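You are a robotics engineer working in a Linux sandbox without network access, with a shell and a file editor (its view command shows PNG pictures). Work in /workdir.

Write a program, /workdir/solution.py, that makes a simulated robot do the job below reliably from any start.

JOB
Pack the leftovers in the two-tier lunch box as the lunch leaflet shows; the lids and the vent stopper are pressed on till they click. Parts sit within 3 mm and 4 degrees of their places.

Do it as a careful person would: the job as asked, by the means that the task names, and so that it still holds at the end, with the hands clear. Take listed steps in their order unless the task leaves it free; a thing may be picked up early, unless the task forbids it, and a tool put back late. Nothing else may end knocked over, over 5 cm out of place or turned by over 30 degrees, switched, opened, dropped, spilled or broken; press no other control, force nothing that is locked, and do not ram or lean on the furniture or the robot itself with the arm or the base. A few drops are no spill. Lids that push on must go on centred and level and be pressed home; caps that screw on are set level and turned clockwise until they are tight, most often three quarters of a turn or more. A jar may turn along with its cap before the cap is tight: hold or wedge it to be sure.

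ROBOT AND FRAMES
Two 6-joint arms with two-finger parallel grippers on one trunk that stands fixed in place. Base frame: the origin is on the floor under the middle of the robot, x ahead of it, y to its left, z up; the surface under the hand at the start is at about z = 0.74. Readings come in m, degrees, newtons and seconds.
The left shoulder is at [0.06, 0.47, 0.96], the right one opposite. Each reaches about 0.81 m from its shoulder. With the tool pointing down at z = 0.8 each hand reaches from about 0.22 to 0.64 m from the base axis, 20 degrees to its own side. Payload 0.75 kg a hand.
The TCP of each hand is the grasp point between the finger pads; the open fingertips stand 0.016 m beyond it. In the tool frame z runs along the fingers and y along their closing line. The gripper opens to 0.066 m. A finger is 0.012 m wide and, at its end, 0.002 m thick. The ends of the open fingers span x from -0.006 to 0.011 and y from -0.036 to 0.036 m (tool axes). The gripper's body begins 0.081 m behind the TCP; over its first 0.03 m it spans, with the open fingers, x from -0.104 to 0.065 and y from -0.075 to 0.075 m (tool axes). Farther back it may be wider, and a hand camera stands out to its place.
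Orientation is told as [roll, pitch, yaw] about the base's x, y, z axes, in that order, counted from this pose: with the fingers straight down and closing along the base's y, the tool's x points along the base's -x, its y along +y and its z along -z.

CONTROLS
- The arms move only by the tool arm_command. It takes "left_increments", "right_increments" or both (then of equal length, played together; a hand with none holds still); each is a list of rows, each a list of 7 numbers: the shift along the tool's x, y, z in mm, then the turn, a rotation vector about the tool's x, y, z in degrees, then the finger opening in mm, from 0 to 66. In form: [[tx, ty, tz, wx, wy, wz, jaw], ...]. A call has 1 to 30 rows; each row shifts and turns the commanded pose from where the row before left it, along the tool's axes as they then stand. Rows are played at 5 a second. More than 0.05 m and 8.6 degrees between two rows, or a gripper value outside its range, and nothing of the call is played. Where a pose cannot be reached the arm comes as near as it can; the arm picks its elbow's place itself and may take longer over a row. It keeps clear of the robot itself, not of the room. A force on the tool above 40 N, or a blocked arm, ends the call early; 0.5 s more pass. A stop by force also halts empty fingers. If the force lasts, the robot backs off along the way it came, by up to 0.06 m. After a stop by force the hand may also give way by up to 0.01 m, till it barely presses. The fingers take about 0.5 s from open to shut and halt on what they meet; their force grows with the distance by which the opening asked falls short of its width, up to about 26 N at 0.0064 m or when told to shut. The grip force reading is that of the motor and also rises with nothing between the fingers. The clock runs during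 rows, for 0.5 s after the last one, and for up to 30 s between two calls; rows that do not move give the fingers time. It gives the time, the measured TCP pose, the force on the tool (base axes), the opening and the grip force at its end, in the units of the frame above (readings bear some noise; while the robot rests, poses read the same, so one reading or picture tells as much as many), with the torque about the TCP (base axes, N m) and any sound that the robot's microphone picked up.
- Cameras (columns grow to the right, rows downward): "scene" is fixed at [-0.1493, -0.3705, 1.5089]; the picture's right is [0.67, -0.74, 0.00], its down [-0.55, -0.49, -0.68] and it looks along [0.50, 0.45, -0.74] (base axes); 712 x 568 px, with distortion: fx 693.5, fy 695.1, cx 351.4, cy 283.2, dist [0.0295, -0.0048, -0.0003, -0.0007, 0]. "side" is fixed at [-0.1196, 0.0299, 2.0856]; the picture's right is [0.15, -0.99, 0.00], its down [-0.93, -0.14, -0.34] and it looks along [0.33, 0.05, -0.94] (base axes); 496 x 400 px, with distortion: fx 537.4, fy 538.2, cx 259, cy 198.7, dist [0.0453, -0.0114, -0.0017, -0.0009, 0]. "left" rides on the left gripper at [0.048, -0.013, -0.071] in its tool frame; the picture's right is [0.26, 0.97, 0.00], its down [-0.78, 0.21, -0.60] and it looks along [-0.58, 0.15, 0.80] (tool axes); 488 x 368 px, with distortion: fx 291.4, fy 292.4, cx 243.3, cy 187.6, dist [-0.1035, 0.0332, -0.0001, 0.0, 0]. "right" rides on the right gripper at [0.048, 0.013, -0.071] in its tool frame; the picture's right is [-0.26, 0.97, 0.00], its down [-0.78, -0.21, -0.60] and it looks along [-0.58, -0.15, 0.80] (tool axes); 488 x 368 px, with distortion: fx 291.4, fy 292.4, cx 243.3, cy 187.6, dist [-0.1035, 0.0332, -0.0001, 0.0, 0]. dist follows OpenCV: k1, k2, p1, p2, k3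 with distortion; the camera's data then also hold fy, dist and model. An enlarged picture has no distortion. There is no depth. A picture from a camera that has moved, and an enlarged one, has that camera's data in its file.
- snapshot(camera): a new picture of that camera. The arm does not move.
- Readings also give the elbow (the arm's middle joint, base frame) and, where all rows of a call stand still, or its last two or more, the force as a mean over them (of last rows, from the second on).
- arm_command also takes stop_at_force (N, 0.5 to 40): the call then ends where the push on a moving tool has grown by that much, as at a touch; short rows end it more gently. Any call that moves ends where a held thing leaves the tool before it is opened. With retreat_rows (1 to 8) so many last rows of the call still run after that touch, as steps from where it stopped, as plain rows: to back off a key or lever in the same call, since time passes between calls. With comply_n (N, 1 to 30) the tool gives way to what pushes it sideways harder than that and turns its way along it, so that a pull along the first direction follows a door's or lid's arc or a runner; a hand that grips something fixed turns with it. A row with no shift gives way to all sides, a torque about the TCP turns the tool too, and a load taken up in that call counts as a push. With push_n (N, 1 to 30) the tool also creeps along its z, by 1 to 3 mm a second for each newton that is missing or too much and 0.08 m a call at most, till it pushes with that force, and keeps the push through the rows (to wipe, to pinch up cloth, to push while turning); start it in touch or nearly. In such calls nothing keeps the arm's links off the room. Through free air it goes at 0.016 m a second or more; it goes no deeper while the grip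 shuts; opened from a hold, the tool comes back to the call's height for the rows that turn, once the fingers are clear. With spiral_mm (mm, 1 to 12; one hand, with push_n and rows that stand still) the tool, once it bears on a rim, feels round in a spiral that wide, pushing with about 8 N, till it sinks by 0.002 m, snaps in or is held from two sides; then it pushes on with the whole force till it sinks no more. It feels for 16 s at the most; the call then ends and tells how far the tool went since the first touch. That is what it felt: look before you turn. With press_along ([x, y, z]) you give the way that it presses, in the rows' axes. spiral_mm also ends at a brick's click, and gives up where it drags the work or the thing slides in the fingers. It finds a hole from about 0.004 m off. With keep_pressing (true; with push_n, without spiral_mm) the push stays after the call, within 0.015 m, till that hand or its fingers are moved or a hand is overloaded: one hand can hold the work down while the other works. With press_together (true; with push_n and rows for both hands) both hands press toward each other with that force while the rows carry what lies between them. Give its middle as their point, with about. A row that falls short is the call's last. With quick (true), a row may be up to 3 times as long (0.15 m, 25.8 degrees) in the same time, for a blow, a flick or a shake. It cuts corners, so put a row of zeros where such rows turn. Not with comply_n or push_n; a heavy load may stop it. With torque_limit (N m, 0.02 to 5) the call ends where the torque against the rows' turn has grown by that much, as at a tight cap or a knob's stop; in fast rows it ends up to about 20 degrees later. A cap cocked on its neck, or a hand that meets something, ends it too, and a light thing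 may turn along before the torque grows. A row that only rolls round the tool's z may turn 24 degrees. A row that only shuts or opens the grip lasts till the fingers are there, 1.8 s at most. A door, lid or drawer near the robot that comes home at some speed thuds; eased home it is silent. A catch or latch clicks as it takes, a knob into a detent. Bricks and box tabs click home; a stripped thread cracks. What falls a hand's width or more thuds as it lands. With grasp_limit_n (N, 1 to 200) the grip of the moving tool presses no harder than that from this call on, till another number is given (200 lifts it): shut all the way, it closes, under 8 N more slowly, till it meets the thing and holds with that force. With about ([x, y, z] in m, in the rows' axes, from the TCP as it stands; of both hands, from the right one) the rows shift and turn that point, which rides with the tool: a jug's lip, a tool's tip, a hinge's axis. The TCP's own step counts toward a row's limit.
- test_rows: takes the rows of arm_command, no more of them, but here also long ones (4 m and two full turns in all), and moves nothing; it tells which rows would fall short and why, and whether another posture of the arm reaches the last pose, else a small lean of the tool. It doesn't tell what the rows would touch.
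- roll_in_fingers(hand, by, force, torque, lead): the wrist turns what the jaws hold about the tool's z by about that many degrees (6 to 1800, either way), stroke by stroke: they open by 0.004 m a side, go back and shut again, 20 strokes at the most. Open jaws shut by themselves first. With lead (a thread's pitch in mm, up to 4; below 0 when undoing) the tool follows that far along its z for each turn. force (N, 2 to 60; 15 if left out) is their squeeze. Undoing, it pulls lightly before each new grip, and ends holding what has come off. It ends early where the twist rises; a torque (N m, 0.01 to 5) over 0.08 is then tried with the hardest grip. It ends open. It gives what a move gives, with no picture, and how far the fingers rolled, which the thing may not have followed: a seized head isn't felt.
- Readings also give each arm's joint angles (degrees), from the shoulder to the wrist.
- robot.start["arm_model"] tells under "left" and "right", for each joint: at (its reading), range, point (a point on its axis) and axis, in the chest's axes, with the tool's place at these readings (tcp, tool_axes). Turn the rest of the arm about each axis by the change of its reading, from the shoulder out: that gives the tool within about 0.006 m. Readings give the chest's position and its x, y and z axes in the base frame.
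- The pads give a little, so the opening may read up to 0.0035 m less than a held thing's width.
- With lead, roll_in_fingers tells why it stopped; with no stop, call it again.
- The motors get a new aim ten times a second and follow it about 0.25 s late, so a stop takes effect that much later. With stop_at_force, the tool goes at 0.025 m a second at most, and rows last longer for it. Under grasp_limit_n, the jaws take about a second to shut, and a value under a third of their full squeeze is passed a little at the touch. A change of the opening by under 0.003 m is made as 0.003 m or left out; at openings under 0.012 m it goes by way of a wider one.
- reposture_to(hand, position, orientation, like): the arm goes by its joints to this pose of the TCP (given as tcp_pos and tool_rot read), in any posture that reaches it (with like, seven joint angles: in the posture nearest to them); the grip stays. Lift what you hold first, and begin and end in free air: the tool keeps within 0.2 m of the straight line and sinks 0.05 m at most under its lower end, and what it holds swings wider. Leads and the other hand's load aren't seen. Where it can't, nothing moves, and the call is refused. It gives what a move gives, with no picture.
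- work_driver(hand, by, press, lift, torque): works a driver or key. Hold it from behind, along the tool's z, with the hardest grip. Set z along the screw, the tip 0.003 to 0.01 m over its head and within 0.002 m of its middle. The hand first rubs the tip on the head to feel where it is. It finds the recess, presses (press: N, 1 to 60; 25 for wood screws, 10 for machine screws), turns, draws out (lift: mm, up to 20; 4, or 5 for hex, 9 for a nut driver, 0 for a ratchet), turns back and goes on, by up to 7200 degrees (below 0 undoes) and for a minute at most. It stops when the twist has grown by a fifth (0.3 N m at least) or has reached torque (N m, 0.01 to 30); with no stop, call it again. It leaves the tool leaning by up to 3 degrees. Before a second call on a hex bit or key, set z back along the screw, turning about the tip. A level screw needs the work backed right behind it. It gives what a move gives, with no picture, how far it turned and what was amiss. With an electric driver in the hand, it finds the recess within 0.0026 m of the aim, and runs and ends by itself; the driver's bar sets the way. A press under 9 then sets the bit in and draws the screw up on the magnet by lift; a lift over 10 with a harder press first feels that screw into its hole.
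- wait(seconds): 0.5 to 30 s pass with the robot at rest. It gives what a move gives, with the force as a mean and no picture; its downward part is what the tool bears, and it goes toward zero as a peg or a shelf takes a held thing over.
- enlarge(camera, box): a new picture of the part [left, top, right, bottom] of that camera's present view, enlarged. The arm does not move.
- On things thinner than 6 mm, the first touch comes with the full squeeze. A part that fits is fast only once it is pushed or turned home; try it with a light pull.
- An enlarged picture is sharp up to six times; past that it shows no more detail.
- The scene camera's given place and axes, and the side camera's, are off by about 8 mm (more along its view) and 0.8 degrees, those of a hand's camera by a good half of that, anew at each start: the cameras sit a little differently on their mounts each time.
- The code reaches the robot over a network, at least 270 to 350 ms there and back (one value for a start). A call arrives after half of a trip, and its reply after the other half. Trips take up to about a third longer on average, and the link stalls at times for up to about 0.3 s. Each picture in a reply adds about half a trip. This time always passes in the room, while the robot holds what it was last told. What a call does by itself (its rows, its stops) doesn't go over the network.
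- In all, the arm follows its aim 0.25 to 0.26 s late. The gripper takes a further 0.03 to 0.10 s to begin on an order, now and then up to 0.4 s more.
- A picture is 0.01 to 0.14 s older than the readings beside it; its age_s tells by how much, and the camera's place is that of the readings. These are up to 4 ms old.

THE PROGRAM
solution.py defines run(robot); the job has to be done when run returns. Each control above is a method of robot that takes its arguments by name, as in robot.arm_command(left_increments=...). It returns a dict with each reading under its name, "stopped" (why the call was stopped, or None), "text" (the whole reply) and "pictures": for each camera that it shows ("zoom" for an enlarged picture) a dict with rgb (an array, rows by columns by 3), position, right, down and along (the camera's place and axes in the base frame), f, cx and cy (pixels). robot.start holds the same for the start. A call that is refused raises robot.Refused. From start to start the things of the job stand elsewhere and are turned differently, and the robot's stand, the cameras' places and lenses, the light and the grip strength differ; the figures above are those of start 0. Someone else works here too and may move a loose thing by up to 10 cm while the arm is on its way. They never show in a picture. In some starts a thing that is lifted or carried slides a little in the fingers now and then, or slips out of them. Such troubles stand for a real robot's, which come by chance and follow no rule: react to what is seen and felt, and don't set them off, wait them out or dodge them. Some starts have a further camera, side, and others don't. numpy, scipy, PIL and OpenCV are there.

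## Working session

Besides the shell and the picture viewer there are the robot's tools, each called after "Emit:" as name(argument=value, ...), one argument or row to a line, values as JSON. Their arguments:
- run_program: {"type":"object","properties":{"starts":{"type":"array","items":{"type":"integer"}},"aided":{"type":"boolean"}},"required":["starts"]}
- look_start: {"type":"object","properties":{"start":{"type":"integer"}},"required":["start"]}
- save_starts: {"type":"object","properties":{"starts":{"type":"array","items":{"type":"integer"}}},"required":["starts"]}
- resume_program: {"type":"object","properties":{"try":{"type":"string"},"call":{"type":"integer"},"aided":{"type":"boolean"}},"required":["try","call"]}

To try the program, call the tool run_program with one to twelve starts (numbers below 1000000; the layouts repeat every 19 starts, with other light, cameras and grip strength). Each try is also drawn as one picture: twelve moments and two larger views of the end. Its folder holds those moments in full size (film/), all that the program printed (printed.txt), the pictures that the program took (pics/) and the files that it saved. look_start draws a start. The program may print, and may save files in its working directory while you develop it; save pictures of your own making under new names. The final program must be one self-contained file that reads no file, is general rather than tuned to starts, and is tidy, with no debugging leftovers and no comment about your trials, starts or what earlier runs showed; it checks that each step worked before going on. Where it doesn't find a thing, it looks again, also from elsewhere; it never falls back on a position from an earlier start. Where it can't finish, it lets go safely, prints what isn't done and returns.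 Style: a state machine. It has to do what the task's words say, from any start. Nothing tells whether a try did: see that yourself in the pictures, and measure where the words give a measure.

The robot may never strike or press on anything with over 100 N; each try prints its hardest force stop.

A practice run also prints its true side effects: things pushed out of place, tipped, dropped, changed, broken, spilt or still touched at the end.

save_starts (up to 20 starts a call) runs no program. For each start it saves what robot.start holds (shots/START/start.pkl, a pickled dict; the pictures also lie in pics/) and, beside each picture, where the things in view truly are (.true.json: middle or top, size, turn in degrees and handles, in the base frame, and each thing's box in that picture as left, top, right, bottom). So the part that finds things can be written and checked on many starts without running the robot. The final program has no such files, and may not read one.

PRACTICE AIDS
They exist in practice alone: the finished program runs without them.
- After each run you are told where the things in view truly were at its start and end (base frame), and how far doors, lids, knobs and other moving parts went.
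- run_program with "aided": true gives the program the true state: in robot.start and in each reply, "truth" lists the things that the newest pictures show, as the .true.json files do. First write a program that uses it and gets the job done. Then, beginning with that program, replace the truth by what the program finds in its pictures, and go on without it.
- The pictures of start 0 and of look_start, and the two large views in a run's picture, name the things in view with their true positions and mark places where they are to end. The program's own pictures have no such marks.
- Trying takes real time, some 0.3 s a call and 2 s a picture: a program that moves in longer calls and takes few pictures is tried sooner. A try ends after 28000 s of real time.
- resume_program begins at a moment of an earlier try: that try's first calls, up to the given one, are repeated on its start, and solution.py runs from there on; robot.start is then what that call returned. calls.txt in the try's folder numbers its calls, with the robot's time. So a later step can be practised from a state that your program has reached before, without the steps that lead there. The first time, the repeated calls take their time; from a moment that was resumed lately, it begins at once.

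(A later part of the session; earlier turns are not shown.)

```bash
cd /workdir && cat src/10_geometry* src/20_arm* src/30_shapes*
```

```text
"""Packs the two-tier lunch box in the order of the lunch leaflet."""
from contextlib import contextmanager, suppress
from functools import cached_property
from itertools import product

import cv2
import numpy as np
from scipy import ndimage
from scipy.spatial.transform import Rotation

MM = 0.001
DEG = np.pi / 180
TABLE_Z = 0.74
UP = np.array([0.0, 0.0, 1.0])
TOOL_DOWN = np.diag([-1.0, 1.0, -1.0])


# ---------------------------------------------------------------- geometry

def turn(rotvec):
    return cv2.Rodrigues(np.asarray(rotvec, float))[0]


def rotvec_of(rotation):
    return Rotation.from_matrix(rotation).as_rotvec()


def pose(position=(0, 0, 0), rotation=None):
    out = np.eye(4)
    out[:3, 3] = position
    if rotation is not None:
        out[:3, :3] = rotation
    return out


def flat_pose(x, y, z, yaw=0.0):
    return pose((x, y, z), turn(UP * yaw))


def small_pose(twist):
    return pose(twist[:3], turn(twist[3:6]))


def inverse(a):
    return pose(-a[:3, :3].T @ a[:3, 3], a[:3, :3].T)


def apply(a, points):
    return np.asarray(points) @ a[:3, :3].T + a[:3, 3]


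def shifted(a, offset):
    return pose(a[:3, 3] + offset, a[:3, :3])


def raised(a, height):
    return shifted(a, UP * height)


def blend(a, b, share):
    spin = rotvec_of(b[:3, :3] @ a[:3, :3].T)
    return pose(a[:3, 3] + share * (b[:3, 3] - a[:3, 3]), turn(spin * share) @ a[:3, :3])


def difference(a, b):
    """Shift and turn, in base axes, that lead from pose a to pose b."""
    return np.r_[b[:3, 3] - a[:3, 3], rotvec_of(b[:3, :3] @ a[:3, :3].T)]


def yaw_of(a):
    return np.arctan2(a[1, 0], a[0, 0])


def tilt_of(a):
    return np.arccos(min(1.0, abs(a[2, 2])))


def wrap(angle, period=2 * np.pi):
    return (angle + period / 2) % period - period / 2


def nearest_rotation(matrix):
    u, _, vt = np.linalg.svd(matrix)
    return u @ vt


def norm(vector):
    return float(np.linalg.norm(vector))


def tool_rotation(yaw=0.0, pitch=0.0, roll=0.0):
    """Fingers down, leaned by roll and pitch, then turned about the vertical."""
    return Rotation.from_euler("xyz", [roll, pitch, yaw]).as_matrix() @ TOOL_DOWN


def angles_of(rotation):
    return Rotation.from_matrix(rotation @ TOOL_DOWN).as_euler("xyz", degrees=True)


# ---------------------------------------------------------------- arms

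WIDE_OPEN = 66 * MM


class Interrupted(Exception):
    """A move ended before its last row."""


class OutOfReach(Exception):
    """The arm cannot follow a line."""


class Arm:
    """One arm: its kinematics, the errors of its readings and the play of its joints.

    Poses are true poses in the base frame, that is, corrected by the calibration.
    """

    JOINTS = [0, 1, 3, 4, 5, 6]
    LINK_MASSES = (0.8, 0.3, 0.4, 0.15, 0.6)
    LEVERS = np.array([0.5, 0.5, 0.35, 0.2, 0.2, 0.06])
    # A joint rests at its command less the sag, give or take the play. Both grow with its load (per N m).
    SAG = np.radians([[0.0, -1.39, -0.34, 0.0, 0.0, 0.0], [0.0, -0.175, -0.11, -0.5, -0.5, 0.0]])
    PLAY = np.radians([[0.12, 1.12, 0.46, 0.16, 0.27, 0.16], [0.0, 0.095, 0.06, 0.0, 0.0, 0.0]])
    STIFFNESS = np.array([3.0, 3.1, 6.5, 1.2, 1.5, 1.0]) / DEG  # N m per radian by which a joint is led
    WRIST, SPAN = 0.2, 0.597  # from the wrist to the TCP, and from the shoulder to the wrist at most
    # Spread of the calibration: joint zeros, sag per N m, camera shift, camera turn.
    ERROR_SPREAD = np.r_[[2.5 * DEG] * 6, 0.15 * DEG, 0.2 * DEG, 1.0 * DEG, 1.0 * DEG,
                         3 * MM, 3 * MM, 8 * MM, [0.5 * DEG] * 3]
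    LOCAL_SPREAD = np.r_[0.2, 0.2, 0.25, 0.35, 0.35, 0.35, np.zeros(10)] * DEG

    def __init__(self, robot, side):
        self.robot, self.side = robot, side
        start = robot.start
        model = start["arm_model"][side]
        chest = np.array(start["chest position"])
        self.zero = np.radians(model["at"])[self.JOINTS]
        self.limits = np.radians(model["range"])[self.JOINTS]
        self.points = np.array(model["point"])[self.JOINTS] + chest
        axes = np.array(model["axis"])[self.JOINTS]
        self.axes = axes / np.linalg.norm(axes, axis=1)[:, None]
        self.home = pose(np.array(model["tcp"]) + chest, nearest_rotation(np.array(model["tool_axes"]).T))
        self.shoulder = self.points[1]
        self.error, self.expected, self.spread = np.zeros(16), np.zeros(16), self.ERROR_SPREAD.copy()
        # What each joint has lately needed beyond its usual lead, moving down (row 0) and up (row 1).
        self.trim = np.zeros((2, 6))
        self.jaw, self.clicked = WIDE_OPEN, False
        self.balance = np.ones(3, np.float32)
        self.take(start)
        self.mount = inverse(self.read) @ camera_pose(start["pictures"][side])
        self.command = self.read
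        self.outward = np.sign(self.shoulder[1])
        self.surveyed = self.error
        self.load, self.held = None, None  # the thing in the fingers, and its pose in the tool frame

    # -- kinematics

    def chain(self, q):
        """Tool pose, and a point and the direction of each joint's axis."""
        frame = np.eye(4)
        points, axes = np.empty((6, 3)), np.empty((6, 3))
        for i in range(6):
            points[i] = apply(frame, self.points[i])
            axes[i] = frame[:3, :3] @ self.axes[i]
            spin = turn(self.axes[i] * (q[i] - self.zero[i]))
            frame = frame @ pose(self.points[i] - spin @ self.points[i], spin)
        return frame @ self.home, points, axes

    def jacobian(self, q):
        tool, points, axes = self.chain(q)
        return tool, np.vstack([np.cross(axes, tool[:3, 3] - points).T, axes.T])

    def solve(self, target, seed):
        """Joint angles near seed for a tool pose, or None where there are none."""
        q = np.array(seed, float)
        for _ in range(40):
            tool, jacobian = self.jacobian(q)
            miss = difference(tool, target)
            if np.abs(miss).max() < 1e-6:
                return q
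            step = np.linalg.solve(jacobian.T @ jacobian + 1e-7 * np.eye(6), jacobian.T @ miss)
            q += step * min(1.0, 0.4 / np.abs(step).max())
        return None

    def gravity(self, q):
        """Torque of the arm's weight on the shoulder, elbow, forearm and wrist."""
        tool, points, axes = self.chain(q)
        centres = np.vstack([(points[1:5] + points[2:6]) / 2, apply(tool, (-0.01, 0, -0.11))])
        weights = -9.81 * np.outer(self.LINK_MASSES, UP)
        torque = [np.cross(centres[j - 1:] - points[j], weights[j - 1:]).sum(0) @ axes[j] for j in range(1, 5)]
        return np.array(torque) - (7.0, 3.3, 0.0, 0.0)

    @staticmethod
    def joint_error(error, gravity):
        return error[:6] + np.r_[0.0, error[6:10] * gravity, 0.0]

    def true_tool(self, q):
        return self.chain(q + self.joint_error(self.error, self.gravity(q)))[0]

    def true_camera(self, q, gravity, error):
        return self.chain(q + self.joint_error(error, gravity))[0] @ self.mount @ small_pose(error[10:])

    def camera_levers(self, q, gravity):
        """How the camera shifts and turns with each part of the calibration."""
        camera, points, axes = self.chain(q + self.joint_error(self.error, gravity))
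        camera = camera @ self.mount @ small_pose(self.error[10:])
        joints = np.vstack([np.cross(axes, camera[:3, 3] - points).T, axes.T])
        return np.hstack([joints, joints[:, 1:5] * gravity, np.kron(np.eye(2), camera[:3, :3])])

    def joints_for(self, target, seed):
        """Readings at which the tool truly has the pose target, or None."""
        q = self.solve(target, seed)
        return None if q is None else q - self.joint_error(self.error, self.gravity(q))

    def take(self, reply):
        side = self.side
        self.read = pose(reply[side + "_tcp_pos"], tool_rotation(*np.radians(reply[side + "_tool_rot"])[::-1]))
        angles = np.radians(reply[side + "_joint angles"])[self.JOINTS]
        solved = self.solve(self.read, angles)
        self.q = solved if solved is not None and np.abs(solved - angles).max() < 2 * DEG else angles
        self.gap = reply[side + "_finger_gap"]
        self.force = np.array(reply[side + "_ft_force"])
        self.clicked |= any(sound in str(reply.get("heard")) for sound in ("snap", "click"))

    @property
    def tool(self):
        return self.true_tool(self.q)

    @property
    def holding(self):
        width = self.load.kind.hold.width
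        return max(0.3 * width, width - 8 * MM) < self.gap < width + 6 * MM

    @property
    def load_points(self):
        return apply(self.held, self.load.kind.bulk) if self.load else None

    # -- moving

    def rows_to(self, commands, jaw):
        """Rows that lead through commanded poses, and the pose in which they end."""
        rows, last = [], self.command
        for command in commands:
            step = inverse(last) @ command
            shift, spin = np.round(step[:3, 3] / MM, 1), np.round(rotvec_of(step[:3, :3]) / DEG, 2)
            rows.append([*shift.tolist(), *spin.tolist(), round(float(np.clip(jaw / MM, 0, 66)), 1)])
            last = last @ pose(shift * MM, turn(spin * DEG))
        return {self.side + "_increments": rows}, last

    def play(self, commands, **options):
        """Plays a list of commanded poses, one row each."""
        for first in range(0, len(commands), 30):
            rows, self.command = self.rows_to(commands[first:first + 30], self.jaw)
            reply = self.robot.arm_command(**rows, **options)
            self.take(reply)
            if reply["stopped"]:
                raise Interrupted(reply["stopped"])

    def aim_for(self, q, sense=np.zeros(6)):
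        """Commanded joints that take the arm to q, each joint coming up (1), down (-1) or resting (0)."""
        load = np.r_[0.0, self.gravity(q), 0.0]
        sag, play = self.SAG[0] + self.SAG[1] * load, self.PLAY[0] + self.PLAY[1] * load
        return q + sag + sense * play + np.select([sense < 0, sense > 0], self.trim, self.trim.mean(0))

    def follow(self, path, still=0.15 * MM, **options):
        """Moves through joint readings, leading each joint across its play, and slackens at the end."""
        before, aims = self.q, []
        sense = np.zeros(6)
        for q in path:
            moving = np.abs(q - before) * self.LEVERS > still
            sense = np.where(moving, np.sign(q - before), sense)
            before = np.where(moving, q, before)
            aims.append(self.aim_for(q, sense))
        aims += [aims[-1], aims[-1], self.aim_for(path[-1])]
        commands, last = [], self.command
        for aim in aims:
            command = self.chain(aim)[0]
            gap = difference(last, command)
            parts = int(max(norm(gap[:3]) / 0.048, norm(gap[3:]) / (8.3 * DEG))) + 1
            commands += [blend(last, command, (i + 1) / parts) for i in range(parts)]
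            last = command
        self.play(commands, **options)
        led = np.array([sense < 0, sense > 0])
        self.trim = np.clip(self.trim + 0.4 * led * (path[-1] - self.q), -0.35 * DEG, 0.35 * DEG)

    def within_limits(self, q):
        return bool(np.all((q > self.limits[:, 0] + 3 * DEG) & (q < self.limits[:, 1] - 3 * DEG)) and q[4] > 8 * DEG)

    def within_reach(self, target):
        """A pose, drawn in toward the shoulder if it lies too far out."""
        wrist = apply(target, -self.WRIST * UP) - self.shoulder
        share = np.sqrt(max(self.SPAN ** 2 - wrist[2] ** 2, 0.01)) / norm(wrist[:2])
        return shifted(target, min(0.0, share - 1) * wrist * (1, 1, 0))

    def stretch(self, start, target, q, step):
        """Joint readings along a straight line, or None where the arm cannot follow it."""
        gap = difference(start, target)
        count = int(max(norm(gap[:3]) / step, norm(gap[3:]) / (7.5 * DEG))) + 1
        path = []
        for share in np.arange(1, count + 1) / count:
            q = self.joints_for(self.within_reach(blend(start, target, share)), q)
            if q is None or not self.within_limits(q):
                return None
            path.append(q)
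        return path

    def line(self, targets, step):
        """Joint readings through targets; turns the long way round where the wrist needs it."""
        path, here = [self.q], self.tool
        for target in targets:
            part = self.stretch(here, target, path[-1], step)
            if part is None:
                middle = blend(here, target, 0.5)
                middle[:3, :3] = turn(UP * np.pi) @ middle[:3, :3]
                first = self.stretch(here, middle, path[-1], step)
                second = first and self.stretch(middle, target, first[-1], step)
                if not second:
                    raise OutOfReach()
                part = first + second
            path += part
            here = target
        if norm((path[-1] - path[-2]) * self.LEVERS) > 8 * MM:
            path.insert(-1, 0.25 * path[-2] + 0.75 * path[-1])
        return path[1:]

    def reaches(self, target, opening):
        """Whether the arm can come down to a pose, also by the robot's own word where its body is near."""
        try:
            path = self.line([raised(target, 80 * MM), target], 60 * MM)
        except OutOfReach:
            return False
        if target[0, 3] > 0.31:
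            return True
        path = path[::-(len(path) // 8 + 1)][::-1]
        rows, _ = self.rows_to([self.chain(self.aim_for(q))[0] for q in path], opening)
        return f"{len(path)} (row" not in self.robot.test_rows(**rows)["text"]

    def move(self, *targets, step=30 * MM, **options):
        self.trim *= 0.6
        self.follow(self.line(targets, step), **options)

    def settle(self, target, tolerance=0.6 * MM, tries=5):
        """Corrects what friction has left of the error; returns the rest of it."""
        goal = self.joints_for(target, self.q)
        for attempt in range(tries + 1):
            miss = difference(self.tool, target)
            size = max(norm(miss[:2]), 0.7 * abs(miss[2]), 0.06 * norm(miss[3:]))
            if size < tolerance * (1 + 0.15 * attempt) or attempt == tries:
                return size
            self.follow([goal], still=0.6 * tolerance)

    def push(self, q, forces):
        """Presses straight down from the posture q with one force after the other, by leading each joint."""
        lead = -self.jacobian(q)[1][2] / self.STIFFNESS
        self.play([self.chain(self.aim_for(q) + lead * force)[0] for force in forces])

    def reposture(self, target):
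        """Moves by the joints; this also makes the commanded pose known again."""
        q = self.joints_for(target, self.q)
        command = self.chain(self.aim_for(q))[0]
        position, angles = np.round(command[:3, 3], 4), np.round(angles_of(command[:3, :3]), 1)
        self.take(self.robot.reposture_to(hand=self.side, position=position.tolist(), orientation=angles.tolist(),
                                          like=np.insert(q / DEG, 2, 0.0).tolist()))
        self.command = pose(position, tool_rotation(*np.radians(angles)[::-1]))

    def regain(self, rise):
        """Goes straight up after a move that was cut short, and takes up the commanded pose again."""
        self.command = self.read
        self.play([raised(self.read, rise * share) for share in np.arange(1, 7) / 6])
        self.reposture(self.tool)

    def fingers(self, opening, rows=2, **options):
        self.jaw = opening
        self.play([self.command] * rows, **options)


def camera_pose(picture):
    axes = np.column_stack([picture["right"], picture["down"], picture["along"]])
    return pose(picture["position"], nearest_rotation(axes))


# ---------------------------------------------------------------- shapes (sizes are given in mm)

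def rings(*profile, count=32):
    """Points of a round body from (radius, height) pairs."""
    angles = np.arange(count) * 2 * np.pi / count
    return MM * np.vstack([np.c_[r * np.cos(angles), r * np.sin(angles), np.full(count, z)] for r, z in profile])


def block(length, width, bottom, top, corner=0.1):
    """Points of an upright block with rounded corners."""
    arcs = rings((1000, 0), (1000, 0), count=16) @ turn(UP * np.pi / 16).T
    points = arcs * corner + np.sign(arcs) * (length / 2 - corner, width / 2 - corner, 0)
    points[:, 2] = np.repeat((bottom, top), 16)
    return points * MM


def ball(radius, height):
    angles = np.linspace(-80, 80, 13) * DEG
    return rings(*zip(radius * np.cos(angles), height / 2 * (1 + np.sin(angles))))


def lump(contour, *profile):
    """Points of a body from its contour and (scale, height) pairs."""
    return MM * np.vstack([np.c_[np.multiply(contour, scale), np.full(len(contour), z)] for scale, z in profile])


def basin(length, width, floor, top, wall):
    """Walls and bottom of an open box. The bottom is set low, since fingers may come near it."""
    return [block(length, width, floor - 6, floor - FLOOR_SLACK / MM),
            *(block(wall, width, 0, top) + (side * (length - wall) / 2 * MM, 0, 0) for side in (1, -1)),
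            *(block(length, wall, 0, top) + (0, side * (width - wall) / 2 * MM, 0) for side in (1, -1))]


def finger(gap, side, lengths=(0, 38), play=0.0):
    """Corners of a finger in the tool frame, at some lengths behind its tip."""
    return MM * np.array([(x, side * (gap / 2 / MM + y), 16 - h) for h in lengths
                          for x in (-1.0 - 0.325 * h, 9.3 + 0.206 * h)
                          for y in (0.083 * h - 0.15, 0.1 + 0.424 * h + play)])


def carriage(gap, side):
    return MM * np.array([(x, side * (gap / 2 / MM + y), z) for x in (0, 26) for y in (6, 36) for z in (-34, -50)])


def hand_points(gap):
    """Points on the hand in the tool frame, and the room that each of them needs."""
    fingers = np.vstack([finger(gap, side, range(0, 52, 2), 1.2) for side in (1, -1)])
    body = [(x, y, -81) for x in np.linspace(-104, 65, 7) for y in np.linspace(-75, 75, 7)]
    body += [(x, y, -125) for x in (-104, -20, 65) for y in (-75, 0, 75)] + [(55, 20, -66), (55, -20, -66)]
    rest = np.vstack([carriage(gap, 1), carriage(gap, -1), np.multiply(body, MM), rings((60, -200), count=8)])
    return np.vstack([fingers, rest]), np.r_[np.zeros(len(fingers)), np.full(len(rest), 4 * MM)]


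FLOOR_SLACK = 4 * MM
TIP = np.array([4.0, 0.0, 16.0]) * MM  # midway between the ends of the fingers, in the tool frame
DIRECTIONS = np.vstack([UP, -UP, rings(*((1000 * np.cos(a), 1000 * np.sin(a)) for a in np.arange(-2, 3) * 30 * DEG),
                                       count=16)])
SLIGHT, MODERATE, STEEP = (0, 10, 20), (0, 10, 20, 28), (0, 10, 20, 28, 36, 44)


class Hold:
    """How a kind of thing is gripped: its width, the squeeze in N, and tool poses in the thing's frame."""

    def __init__(self, width, squeeze, centre, depth, pitches, rolls=(0,), yaws=(0,), lowest=2.0, sway=0.0):
        self.width, self.squeeze, self.grips = width * MM, squeeze, []
        self.sway = sway * DEG  # how far it may tilt in the fingers, where that can be seen
        pitches, rolls = (sorted({a * sign for a in angles for sign in (1, -1)}) for angles in (pitches, rolls))
        for angles in product(yaws, pitches, rolls):
            self.add(centre, depth, tool_rotation(*np.radians(angles)), lowest)

    def add(self, centre, depth, rotation, lowest=2.0):
        """The fingers end depth beyond the centre, but stay lowest above the underside."""
        tips = np.vstack([finger(self.width + 6 * MM, side, (0,)) for side in (1, -1)]) - TIP
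        spare = centre[2] - lowest + (tips @ rotation[2]).min() / MM
        reach = UP * min(depth, spare / -rotation[2, 2]) * MM
        self.grips.append(pose(np.multiply(centre, MM) + rotation @ (reach - TIP), rotation))


class Press:
    """How a part is pressed home: the fingertips, gap apart, bear on its top. It stands proud till it clicks."""

    def __init__(self, top, gap, proud):
        self.gap, self.proud, self.grips = gap * MM, proud * MM, []
        for pitch in (4, -4, 12, -12, 20, -20):
            rotation = tool_rotation(0.0, pitch * DEG)
            corner = TIP - (5 * MM * np.sign(rotation[2, 0]), 0, 0)
            self.grips.append(pose(top * MM * UP - rotation @ corner, rotation))


class Kind:
    """Look and size of one kind of thing. Its frame stands on the middle of its underside."""

    def __init__(self, name, colour, parts, period=None, roughness=0.1, solids=None, floor=None, hold=None,
                 press=None, lying=False, crest=-1):
        self.name, self.colour, self.hold, self.press = name, colour, hold, press
        self.parts = parts if isinstance(parts, list) else [parts]  # convex bodies that show in its colour
        self.points = np.vstack(self.parts)
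        self.period = period  # turn after which it looks the same; None if it is round
        self.roughness = roughness * MM  # how far its outline strays from the model
        self.crest = crest * MM  # height from which on its outline stands out from its shadow
        self.floor = floor and floor * MM  # height at which things stand in it
        self.bodies = solids or self.parts  # convex bodies that make it up
        self.solids = [(points.min(0), points.max(0), (points @ DIRECTIONS.T).max(0)) for points in self.bodies]
        self.bulk = np.vstack(self.bodies)
        self.size = np.r_[2 * np.abs(self.bulk[:, :2]).max(0), self.bulk[:, 2].max()]
        self.middle = UP * self.size[2] / 2
        self.rests = [np.eye(4)]
        if lying:
            self.rests.append(pose((0, self.size[2] / 2, self.size[1] / 2), turn((np.pi / 2, 0, 0))))
        # Moves that leave it looking the same.
        self.twins = [flat_pose(0, 0, 0, yaw) for yaw in np.arange(0, 2 * np.pi - DEG, period or 15 * DEG)]
        if lying and period:
            self.twins += [twin @ pose(2 * self.middle, turn((np.pi, 0, 0))) for twin in self.twins]


class Thing:
    def __init__(self, kind, where):
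        self.kind, self.pose = kind, where
        self.packed = self.covered = self.inspected = False

    @property
    def middle(self):
        return apply(self.pose, self.kind.middle)

    @property
    def points(self):
        return apply(self.pose, self.kind.bulk)


# ---------------------------------------------------------------- the things of the job

FIRM, GENTLE = 200, 4
FLANGE = MM * np.array([(x, side * y, z) for x in (59, 61.5) for side in (1, -1)
                        for y, z in ((7.8, 0), (10, 4.5), (10, 31.5), (7.8, 36))])
CHICKEN_CONTOUR = [(34.9, 0), (33.5, 7), (26.7, 12.8), (18.5, 18.3), (5.9, 19.3), (-6, 19.4), (-18.5, 18.3),
                   (-28.1, 13.5), (-32.4, 6.7), (-34.4, 0), (-34.4, -7.2), (-30.2, -14.5), (-19.7, -19.5),
                   (-6.4, -20.8), (5.9, -19.2), (16.9, -16.7), (26.3, -12.6), (33.3, -6.9)]
SHEET = MM * np.array([(x, y, z) for x, z in ((0, 4), (148, 261)) for y in (-210, 210)])
SHEET_FOOT = block(195, 420, 0, 3) + (97.5 * MM, 0, 0)

LOWER_TIER = Kind("lower tier", "teal", block(196, 130, 0, 54, 7), np.pi, 0.3, basin(196, 130, 4, 54, 2.5), 4,
                  crest=53)
UPPER_TIER = Kind("upper tier", "cream", block(196, 130, 6, 54, 7), np.pi, 0.3, basin(196, 130, 10, 54, 2.5), 10,
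                  Hold(2.5, FIRM, (0, 63.75, 36), 3, SLIGHT, yaws=(0, 180), sway=3), crest=53)
BOX_LID = Kind("lid", "teal", block(196, 130, 9, 12, 2), np.pi, 0.2,
               [block(196, 130, 0, 12), block(70, 22, 12, 30), rings((8.5, 30), (8.5, 36.5))],
               hold=Hold(22, FIRM, (0, 0, 20), 5, SLIGHT, lowest=14.5, sway=2), press=Press(12, 27, 3.5), crest=11)
DIVIDER = Kind("divider", "orange", [block(122, 2, 0.3, 35.7), FLANGE, FLANGE * (-1, 1, 1)], np.pi, 0.3,
               hold=Hold(2, FIRM, (-28, 0, 22), 3, SLIGHT, sway=1), lying=True)
CHICKEN = Kind("chicken piece", "roast", lump(CHICKEN_CONTOUR, (0.75, 0), (1, 7), (1, 14), (0.8, 19), (0.5, 22)),
               2 * np.pi, 0.45, hold=Hold(40, GENTLE, (-2, -0.6, 10.5), 6, SLIGHT, (0, 7, 14, 17, 24), (0, 180)))
SPINACH = Kind("spinach clump", "green", rings((11, 0), (15, 4), (16.5, 10), (14.5, 14), (8, 16)), roughness=0.8,
               hold=Hold(33, GENTLE, (0, 0, 8), 5, STEEP, (0, 7), lowest=3))
RICE = Kind("rice ball", "rice", rings((15, 0), (19, 6), (20.8, 14), (20.5, 22), (15, 29.5), (8, 32)), roughness=0.7,
            hold=Hold(42, GENTLE, (0, 0, 17), 4, STEEP, (0, 7)))
POT = Kind("sauce pot", "sauce", rings((17.8, 25.9), (17.8, 26)), solids=[rings((19, 0), (19, 26))],
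           hold=Hold(38, 7, (0, 0, 18), 2, STEEP))
POT_LID = Kind("pot lid", "pink", rings((22.5, 0), (22.5, 11)), hold=Hold(45, 7, (0, 0, 6), 3, MODERATE),
               press=Press(11, 0, 1.4))
SEALED_POT = Kind("closed pot", "pink", rings((22.5, 16.6), (22.5, 27.6)), hold=Hold(45, 7, (0, 0, 22.6), 3, STEEP),
                  solids=[*POT.bodies, rings((22.5, 16.6), (22.5, 27.6))])
CUP = Kind("fluted cup", "yellow", rings((24.5, 22.9), (24.5, 23)), roughness=0.3, solids=[rings((17.5, 0), (24.5, 23))],
           hold=Hold(49, GENTLE, (0, 0, 21), 6, STEEP))
PLUM = Kind("plum", "purple", ball(15.3, 30), hold=Hold(31, GENTLE, (0, 0, 15), 3, STEEP))
STOPPER = Kind("vent stopper", "orange", [rings((10.5, 7.5), (10.5, 18), (9.5, 19)), rings((3.6, 0), (5, 2), (5, 8))],
               hold=Hold(21, 7, (0, 0, 13), 3, STEEP, lowest=8.5), press=Press(19, 0, 1.3), lying=True)
TRAY = Kind("tray", "plain", block(319, 289, 6, 10, 17), np.pi, 1.0, basin(319, 289, 4, 10, 9), 4)
MAT = Kind("mat", "plain", block(322, 300, 6, 10, 17), np.pi, 1.0, basin(322, 300, 4, 10, 9), 4)
LEAFLET = Kind("leaflet", "plain", [SHEET, SHEET_FOOT], 2 * np.pi, 1.0, [np.vstack([SHEET, SHEET_FOOT])])
DECK = Kind("deck", "black", block(344, 1200, 0, 833))

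# What lies on its side is stood up with the tool leaning one way before and the other way after.
for lean in (38 * DEG, 52 * DEG):
    for side in (1, -1):
        STOPPER.hold.add((0, 0, 13), 3, tool_rotation(0.0, side * lean), 8.5)
        DIVIDER.hold.add((60.25, side * (2.9 + 5.2 * np.cos(lean)), 22), 0, tool_rotation(np.pi / 2, side * lean))
```

```bash
cd /workdir && cat src/40_vision* src/50_survey*
```

```text
# ---------------------------------------------------------------- seeing

# For each colour, the ranges of hue (degrees), saturation and brightness: score 0, 1, 1, 0 at the four marks.
ANY = (-999, -998, 998, 999)
COLOURS = {
    "teal": ((140, 160, 200, 215), (0.12, 0.35, 2, 3), (0.03, 0.08, 2, 3)),
    "cream": ((34, 39, 90, 120), (0.03, 0.08, 0.28, 0.42), (0.25, 0.4, 2, 3)),
    "orange": ((5, 14, 28, 35), (0.48, 0.62, 2, 3), (0.1, 0.2, 2, 3)),
    "roast": ((5, 18, 39, 44), (0.3, 0.66, 2, 3), (0.05, 0.12, 2, 3)),
    "green": ((45, 58, 120, 150), (0.05, 0.2, 2, 3), (0.02, 0.06, 0.55, 0.8)),
    "rice": ((28, 36, 65, 90), (0.035, 0.1, 0.28, 0.42), (0.12, 0.25, 2, 3)),
    "sauce": ((38, 43, 65, 80), (0.2, 0.42, 2, 3), (0.25, 0.45, 2, 3)),
    "yellow": ((36, 43, 62, 75), (0.45, 0.62, 2, 3), (0.18, 0.32, 2, 3)),
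    "pink": ((-55, -40, -8, 2), (0.25, 0.45, 2, 3), (0.15, 0.3, 2, 3)),
    "purple": ((-70, -45, 0, 14), (0.12, 0.28, 2, 3), (0.02, 0.06, 0.5, 0.7)),
    "plain": (ANY, (-2, -1, 0.15, 0.36), (0.12, 0.25, 2, 3)),
    "black": (ANY, ANY, (-2, -1, 0.15, 0.45)),
}
GAMMA = 2.2
# Further ranges for colours that glare or lie in the hand's shade.
OTHER_LIGHT = {
    "sauce": ((28, 33, 60, 70), (0.45, 0.55, 2, 3), (0.08, 0.15, 0.55, 0.65)),
    "cream": (ANY, (-2, -1, 0.1, 0.2), (0.86, 0.94, 2, 3)),
    "orange": ((5, 14, 50, 58), (0.5, 0.65, 2, 3), (0.93, 0.97, 2, 3)),
}


def sample(image, pixels, outside=0.0):
    pixels = np.asarray(pixels, np.float32)
    return cv2.remap(image, pixels[..., 0], pixels[..., 1], cv2.INTER_LINEAR, borderValue=outside)


def white_balance(pictures):
    """Gains that make the commonest near-grey of the pictures neutral."""
    pixels = np.vstack([picture["rgb"][::2, ::2].reshape(-1, 3) for picture in pictures]).astype(float)
    pixels = np.log(pixels[(pixels.max(1) < 245) & (pixels.min(1) > 60)])
    edges = np.arange(-0.18, 0.181, 0.006)
    counts = np.histogram2d(pixels[:, 0] - pixels[:, 1], pixels[:, 2] - pixels[:, 1], (edges, edges))[0]
    red, blue = np.unravel_index(ndimage.gaussian_filter(counts, 2).argmax(), counts.shape)
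    return np.exp(-np.array([edges[red] + 0.003, 0.0, edges[blue] + 0.003])).astype(np.float32)


class View:
    """A picture of a hand camera, with the arm's readings at the time."""

    def __init__(self, arm, picture, things=()):
        self.arm, self.gap, self.things = arm, arm.gap, things
        self.rgb = cv2.GaussianBlur(picture["rgb"].astype(np.float32) / 255, (0, 0), 0.7)
        self.light = cv2.GaussianBlur((picture["rgb"].astype(np.float32) / 255) ** GAMMA, (0, 0), 0.7)
        self.focus, self.middle = picture["f"], np.array([picture["cx"], picture["cy"]])
        self.q = arm.solve(camera_pose(picture) @ inverse(arm.mount), arm.q)
        self.load = arm.gravity(self.q)
        self.jitter = np.zeros(6)
        self.scores, self.known = {}, (None, None)
        self.hidden = np.zeros(self.rgb.shape[:2], np.float32)

    def hide_fingers(self):
        mount = inverse(self.arm.mount @ small_pose(self.arm.error[10:]))
        for sign in (1, -1):
            for part in (finger(self.gap, sign, (0, 70)), carriage(self.gap, sign)):
                self.cover(self.pixels(apply(mount, part)), 2)

    def cover(self, pixels, margin):
        hull = cv2.convexHull(np.clip(pixels, -9000, 9000).round().astype(np.int32))
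        cv2.fillConvexPoly(self.hidden, hull, 1.0)
        cv2.polylines(self.hidden, [hull], True, 1.0, 2 * margin)

    def blocked(self, points, own):
        """Which points of the thing own lie behind other things."""
        behind = np.zeros(len(points), bool)
        for thing in self.things:
            if thing is own:
                continue
            ends = apply(inverse(thing.pose), np.vstack([points, self.camera[:3, 3]]))
            low, high, heights = ends.min(0), ends.max(0), ends @ DIRECTIONS.T
            rise = heights[-1] - heights[:-1] + 1e-12
            for least, most, offsets in thing.kind.solids:
                if np.all(least < high) and np.all(most > low):
                    crossing = (offsets - heights[:-1]) / rise
                    enters, leaves = np.where(rise < 0, crossing, -9).max(1), np.where(rise > 0, crossing, 1).min(1)
                    behind |= (enters > 0.02) & (enters < leaves)
        return behind

    @property
    def camera(self):
        key = self.arm.error.tobytes() + self.jitter.tobytes()
        if key != self.known[0]:
            self.known = key, displaced(self.arm.true_camera(self.q, self.load, self.arm.error), self.jitter)
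        return self.known[1]

    def pixels(self, local):
        return self.middle + self.focus * local[..., :2] / np.maximum(local[..., 2:], 1e-3)

    def project(self, points):
        return self.pixels(apply(inverse(self.camera), points))

    @cached_property
    def hsv(self):
        # A channel that is nearly clipped says little about the cast, and bright colours come out paler.
        gains = 1 + (self.arm.balance - 1) * np.clip((1 - self.rgb) / 0.15, 0, 1)
        hue, saturation, value = cv2.split(cv2.cvtColor(self.rgb * gains, cv2.COLOR_RGB2HSV))
        return (hue + 90) % 360 - 90, saturation / (1.55 - 0.8 * value), value

    def score(self, colour):
        if colour not in self.scores:
            scores = [np.prod([np.interp(channel, marks, (0, 1, 1, 0)) for channel, marks in zip(self.hsv, ranges)], 0)
                      for ranges in (COLOURS[colour], OTHER_LIGHT.get(colour)) if ranges]
            self.scores[colour] = np.max(scores, 0).astype(np.float32)
        return self.scores[colour]


def outline(view, kind, where, spacing=4.0):
    """Model points along the outline of a thing in a view, with their pixels and outward normals."""
    hulls, found = [], [np.empty((0, 8))]
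    for points in kind.parts:
        local = apply(inverse(view.camera) @ where, points)
        if local[:, 2].min() < 0.015:
            continue
        pixels = view.pixels(local)
        hull = cv2.convexHull(pixels.astype(np.float32), returnPoints=False).ravel()
        following = np.roll(hull, -1)
        sides = pixels[following] - pixels[hull]
        lengths = np.linalg.norm(sides, axis=1) + 1e-9
        normals = sides[:, ::-1] * (1, -1) / lengths[:, None]
        ends = np.cumsum(lengths)
        count = int(np.clip(ends[-1] / spacing, 24, 300))
        marks = (np.arange(count) + 0.5) * ends[-1] / count
        side = np.searchsorted(ends, marks)
        share = (1 - (ends[side] - marks) / lengths[side])[:, None]
        model = points[hull[side]] * (1 - share) + points[following[side]] * share
        found.append(np.c_[model, view.project(apply(where, model)), normals[side], np.full(count, len(hulls))])
        hulls.append((normals, (normals * pixels[hull]).sum(1)))
    found = np.vstack(found)
    for index, (normals, offsets) in enumerate(hulls):
        found = found[(found[:, 7] == index) | ((found[:, 3:5] @ normals.T - offsets).max(1) > 1.5)]
    found = found[found[:, 2] > kind.crest]
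    return found[:, :3], found[:, 3:5], found[:, 5:7]


PLAIN_SHARE = 0.25


def steepness(light, edges, colour):
    """How fast lines of colour samples change across their edges; mere shading of the inner colour counts little."""
    change = np.gradient(light, axis=1)
    if colour == "cream":  # the lit rim is brighter than both the wall and what lies beyond
        return np.maximum(-change[..., 2], 0)
    rows = np.arange(len(light))[:, None]
    inner, outer = (light[rows, np.clip(edges[:, None] + span, 0, light.shape[1] - 1)].mean(1)
                    for span in (np.arange(-6, -1), np.arange(3, 8)))
    other = outer - inner * ((outer * inner).sum(1) / ((inner ** 2).sum(1) + 1e-9))[:, None]
    other /= np.linalg.norm(other, axis=1)[:, None] + 1e-9
    return np.maximum((change * other[:, None]).sum(2), 0) + PLAIN_SHARE * np.linalg.norm(change, axis=2)


class Sighting:
    """The edges of one thing in one view, sought within reach pixels of where it is expected."""

    def __init__(self, view, thing, reach):
        self.view, self.thing, self.swell = view, thing, 0.0
        points, pixels, normals = outline(view, thing.kind, thing.pose)
        width = int(max(4, reach))
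        steps = np.arange(-2 * reach - width, 2 * reach + width + 1) / 2
        lines = pixels[:, None] + steps[:, None] * normals[:, None]
        self.seen, self.visible = 0.0, 0
        self.points, self.normals, self.offsets = points[:0], normals[:0], np.empty(0)
        hidden = sample(view.hidden, lines, 1.0) > 0.1 if len(points) else np.True_
        if hidden.all():
            return
        profile = sample(view.score(thing.kind.colour), lines)
        sums = np.cumsum(profile, 1)
        drop = (2 * sums[:, width:-width] - sums[:, :-2 * width] - sums[:, 2 * width:]) / width
        drop[ndimage.maximum_filter1d(hidden, 7, 1)[:, width:-width]] = 0
        best = width + (drop * np.exp(-0.5 * (steps[width:-width] / reach) ** 2)).argmax(1)
        rows = np.arange(len(points))
        strength = drop[rows, best - width]
        # The colours tell which edge it is; the steepest change of the picture tells just where it lies.
        slope = steepness(sample(view.light, lines), best, thing.kind.colour)
        near = slope.astype(float) ** 4 * np.exp(-0.5 * ((steps - steps[best, None] - 0.25) / 1.0) ** 2) + 1e-30
        shift = (near * steps).sum(1) / near.sum(1)
        visible = ~hidden[:, len(steps) // 2 - 3:len(steps) // 2 + 4].any(1)
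        visible &= ~view.blocked(apply(thing.pose, points), thing)
        good = visible & (strength > 0.25)
        self.seen, self.visible = visible.mean(), visible.sum()
        self.points, self.normals = points[good], normals[good]
        self.offsets = (pixels[good] * normals[good]).sum(1) + shift[good]

    def misses(self):
        """Distance of each edge from the outline in pixels, the edge's place, and its pixels per metre there."""
        view = self.view
        world = apply(self.thing.pose, self.points)
        local = apply(inverse(view.camera), world)
        slant = (local[:, :2] * self.normals).sum(1) / local[:, 2]
        gradient = (np.c_[self.normals, -slant] * (view.focus / local[:, 2:])) @ view.camera[:3, :3].T
        return (view.pixels(local) * self.normals).sum(1) - self.offsets + self.swell, world, gradient

    def noise(self, gradient, blur=1.0):
        return np.hypot(0.5 * blur, self.thing.kind.roughness * np.linalg.norm(gradient, axis=1).mean())

    def agreeing(self):
        """How many of the visible places on the outline have their edge close by."""
        if not len(self.points):
            return 0
        miss, _, gradient = self.misses()
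        noise = self.noise(gradient)
        return int((np.abs(miss - self.swell + np.clip(self.swell, -2 * noise, 2 * noise)) < 2.5 * noise).sum())


def displaced(a, twist):
    """Pose a, shifted and turned about its own origin along the base axes."""
    return pose(a[:3, 3] + twist[:3], turn(twist[3:]) @ a[:3, :3])


class Belief:
    """By how much some things that move as one may be off their poses, along and about the axes of a frame."""

    def __init__(self, things, spread, frame=None):
        self.expected = {thing: thing.pose for thing in things}
        self.spread, self.offset = spread, np.zeros(6)
        self.frame = pose(things[0].middle) if frame is None else frame

    def move(self, step):
        self.offset = self.offset + step
        for thing, expected in self.expected.items():
            thing.pose = self.frame @ small_pose(self.offset) @ inverse(self.frame) @ expected


JITTER = np.r_[[0.3 * MM] * 3, [0.06 * DEG] * 3]


def adjust(sightings, beliefs, arms=(), blur=1.0, rounds=3):
    """Moves the things that have a belief, and the calibration of the arms, till the outlines lie on the edges."""
    sightings = [s for s in sightings if len(s.points) > 3]
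    views = [view for view in dict.fromkeys(s.view for s in sightings) if view.arm in arms]
    views = views if len(views) > 1 else []
    owners = {thing: belief for belief in beliefs for thing in belief.expected}
    columns, size = {}, 0
    for group, width in ((beliefs, 6), (arms, 16), (views, 6), (sightings, 1)):
        for member in group:
            columns[member] = np.arange(size, size + width)
            size += width
    for _ in range(rounds):
        spread, offset = np.ones(size), np.zeros(size)
        for belief in beliefs:
            spread[columns[belief]], offset[columns[belief]] = belief.spread, belief.offset
        for arm in arms:
            spread[columns[arm]], offset[columns[arm]] = arm.spread, arm.error - arm.expected
        for view in views:
            spread[columns[view]], offset[columns[view]] = JITTER, view.jitter
        levers = {view: view.arm.camera_levers(view.q, view.load) for view in {s.view for s in sightings}}
        normal, pull = np.zeros((size, size)), np.zeros(size)
        for s in sightings:
            miss, world, gradient = s.misses()
            noise = s.noise(gradient, blur)
            spread[columns[s]], offset[columns[s]] = noise, s.swell
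            parts = {s: np.ones((len(miss), 1))}
            if s.thing in owners:
                belief = owners[s.thing]
                pivot, axes = apply(belief.frame, belief.offset[:3]), belief.frame[:3, :3]
                parts[belief] = np.c_[gradient @ axes, np.cross(world - pivot, gradient) @ axes]
            moved = -np.c_[gradient, np.cross(world - s.view.camera[:3, 3], gradient)]
            if s.view in views:
                parts[s.view] = moved
            if s.view.arm in arms:
                parts[s.view.arm] = moved @ levers[s.view]
            jacobian, index = np.hstack(list(parts.values())), np.concatenate([columns[member] for member in parts])
            # Neighbouring edges err alike, so a long outline counts for less than its length.
            weight = min(1.0, 3 / np.sqrt(len(miss))) / (noise ** 2 + 0.5 * miss ** 2)
            normal[np.ix_(index, index)] += jacobian.T @ (jacobian * weight[:, None])
            pull[index] += jacobian.T @ (weight * miss)
        spread = np.maximum(spread, 1e-9)
        step = -spread * np.linalg.solve(normal * np.outer(spread, spread) + np.eye(size),
                                         pull * spread + offset / spread)
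        for belief in beliefs:
            belief.move(step[columns[belief]])
        for arm in arms:
            arm.error = arm.error + step[columns[arm]]
        for view in views:
            view.jitter += step[columns[view]]
        for s in sightings:
            s.swell += step[columns[s]][0]


def leeway(shift, height=0.0, yaw=0.0, tilt=0.0):
    """Spread of a pose from mm and degrees."""
    return np.r_[shift * MM, shift * MM, height * MM, tilt * DEG, tilt * DEG, yaw * DEG]


def agreement(sightings):
    """Share of the visible outline that lies on edges, and how many whole outlines are visible."""
    return (sum(s.agreeing() for s in sightings) / max(1, sum(s.visible for s in sightings)),
            sum(s.seen for s in sightings))


def fit(thing, views, spread, reaches=(12, 6, 3, 3), frame=None):
    """Draws a thing onto its edges and returns the agreement."""
    beliefs = [Belief([thing], spread, frame)]
    for reach in reaches:
        sightings = [Sighting(view, thing, reach) for view in views]
        adjust(sightings, beliefs, blur=max(1.0, reach / 3), rounds=2)
    return agreement(sightings)


def patches(views, kind, rest, middle, radius, covers=(), cover_score=0.0):
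    """Places near middle where the views show a patch of a kind's colour and shape, the clearest first.

    Where the things in covers stand, the colour is taken to match by cover_score.
    """
    points = apply(rest, kind.points)
    size = np.ptp(points[:, :2], axis=0)
    cell = float(np.clip(np.sqrt(size.prod()) / 16, 2 * MM, 10 * MM))
    half = int(norm(size) / 2 / cell) + 5
    ticks = np.arange(-int(radius / cell) - half, int(radius / cell) + half + 1) * cell
    wide = np.linalg.norm(points[:, :2], axis=1)
    level = points[wide > 0.97 * wide.max(), 2]
    grid = np.stack(np.meshgrid(middle[0] + ticks, middle[1] + ticks, middle[2] + (level.mean() + level.max()) / 2),
                    -1)[:, :, 0]
    colour, weight = np.zeros((2, *grid.shape[:2]), np.float32)
    for view in views:
        ray = view.camera[:3, 3] - grid
        steep = np.clip(3 * (ray[..., 2] / np.linalg.norm(ray, axis=2) - 0.45), 0, 1).astype(np.float32)
        pixels = view.project(grid)
        clear = steep * (1 - sample(view.hidden, pixels, 1.0))
        colour += clear * sample(view.score(kind.colour), pixels)
        weight += clear
    known = (weight > 0.05).astype(np.float32)
    colour = known * colour / np.maximum(weight, 0.05)
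    for thing in covers:
        corners = (thing.points[:, :2] - grid[0, 0, :2]) / cell
        cv2.fillConvexPoly(colour, cv2.convexHull(corners.round().astype(np.int32)), cover_score)
    yaws = np.arange(0, kind.period, max(4 * DEG, 3 * cell / size.max())) if kind.period else np.zeros(1)
    responses = []
    for yaw in yaws:
        inner = np.zeros((2 * half + 1,) * 2, np.uint8)
        corners = (points @ turn(UP * yaw).T)[:, :2] / cell + half
        cv2.fillConvexPoly(inner, cv2.convexHull(corners.round().astype(np.int32)), 1)
        ring = cv2.dilate(inner, cv2.getStructuringElement(cv2.MORPH_ELLIPSE, (9, 9))) - inner
        means = []
        for mask in (inner, ring):
            kernel = (mask / mask.sum()).astype(np.float32)
            share = cv2.filter2D(known, -1, kernel)
            means.append((cv2.filter2D(colour, -1, kernel) / np.maximum(share, 0.01), share))
        responses.append((means[0][0] - means[1][0]) * np.clip(2 * np.minimum(means[0][1], means[1][1]) - 0.2, 0, 1))
    response = np.max(responses, 0)
    peak = (response == ndimage.maximum_filter(response, int(max(size.min(), 25 * MM) / cell) | 1)) & (response > 0.15)
    peak &= np.linalg.norm(grid[..., :2] - middle[:2], axis=2) <= radius
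    order = sorted(zip(*np.nonzero(peak)), key=lambda at: -response[at])
    return [flat_pose(*grid[at][:2], middle[2], yaws[np.argmax([r[at] for r in responses])]) @ rest for at in order]


# ---------------------------------------------------------------- calibration

TABLE_MIDDLE = np.array([0.45, 0.1, TABLE_Z + 3 * MM])
TABLE_RADIUS = 0.68


def calibrate_mount(arm, pictures):
    """Finds how the camera sits on the hand from the outline of the open fingers; tells whether it fits."""
    view = View(arm, dict(pictures[-1], rgb=np.max([picture["rgb"] for picture in pictures], 0)))
    fingers = Thing(Kind("fingers", "black", [finger(arm.gap, 1), finger(arm.gap, -1)]), arm.true_tool(view.q))
    firmness = 1 / np.r_[arm.ERROR_SPREAD[10:], 0.3] ** 2
    for depth in (0, -12 * MM, 12 * MM):
        arm.error[10:] = 0, 0, depth, 0, 0, 0
        for reach in (28, 24, 16, 10, 6, 4, 3, 3):
            sighting = Sighting(view, fingers, reach)
            for _ in range(3):
                miss, world, gradient = sighting.misses()
                moved = -np.c_[gradient, np.cross(world - view.camera[:3, 3], gradient)]
                jacobian = np.c_[moved @ np.kron(np.eye(2), view.camera[:3, :3]), np.ones(len(miss))]
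                weight = 0.3 / ((reach / 6) ** 2 + 0.5 * miss ** 2)
                step = -np.linalg.solve(jacobian.T @ (jacobian * weight[:, None]) + np.diag(firmness),
                                        jacobian.T @ (weight * miss) + firmness * np.r_[arm.error[10:], sighting.swell])
                arm.error[10:] += step[:6]
                sighting.swell += step[6]
        if sighting.agreeing() > 0.57 * sighting.visible:
            arm.expected[10:] = arm.error[10:]
            arm.spread[10:] = leeway(0.2, 0.3, 0.15, 0.1)
            return True
    return False


def landmarks_in(view):
    """Sightings of the small things that cannot be mistaken, even with the camera's place in doubt."""
    found = []
    for kind in (POT_LID, PLUM, SPINACH, CUP):
        for where in patches([view], kind, np.eye(4), TABLE_MIDDLE, TABLE_RADIUS)[:3]:
            thing = Thing(kind, where)
            quality, seen = fit(thing, [view], leeway(10, 10), (8, 4, 3))
            if quality > 0.7 and seen > 0.6 and abs(thing.pose[2, 3] - TABLE_MIDDLE[2]) < 35 * MM:
                found.append(Sighting(view, thing, 3))
    return found


def rough_calibration(views):
    """Calibrates the arms view by view, matching the landmarks of each with those seen before."""
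    beliefs, sightings = {}, []
    for view in views:
        fresh = landmarks_in(view)
        for s in fresh:
            ray = s.thing.pose[:3, 3] - view.camera[:3, 3]
            s.thing.pose = shifted(s.thing.pose, ray * (TABLE_MIDDLE[2] - s.thing.pose[2, 3]) / ray[2])
        pairs = [(s, thing, (thing.pose - s.thing.pose)[:2, 3]) for s in fresh for thing in beliefs
                 if thing.kind is s.thing.kind and norm((thing.pose - s.thing.pose)[:2, 3]) < 55 * MM]
        votes = [[(s, thing) for s, thing, other in pairs if norm(other - shift) < 18 * MM]
                 for shift in sorted((pair[2] for pair in pairs), key=norm)]
        for s, thing in max(votes, key=len, default=[]):
            s.thing = thing
        for s in fresh:
            beliefs.setdefault(s.thing, Belief([s.thing], leeway(100, 2)))
        sightings += fresh
        for blur in (20, 5, 1.5):
            adjust(sightings, list(beliefs.values()), {s.view.arm for s in sightings}, blur, 2)
    return sightings
```

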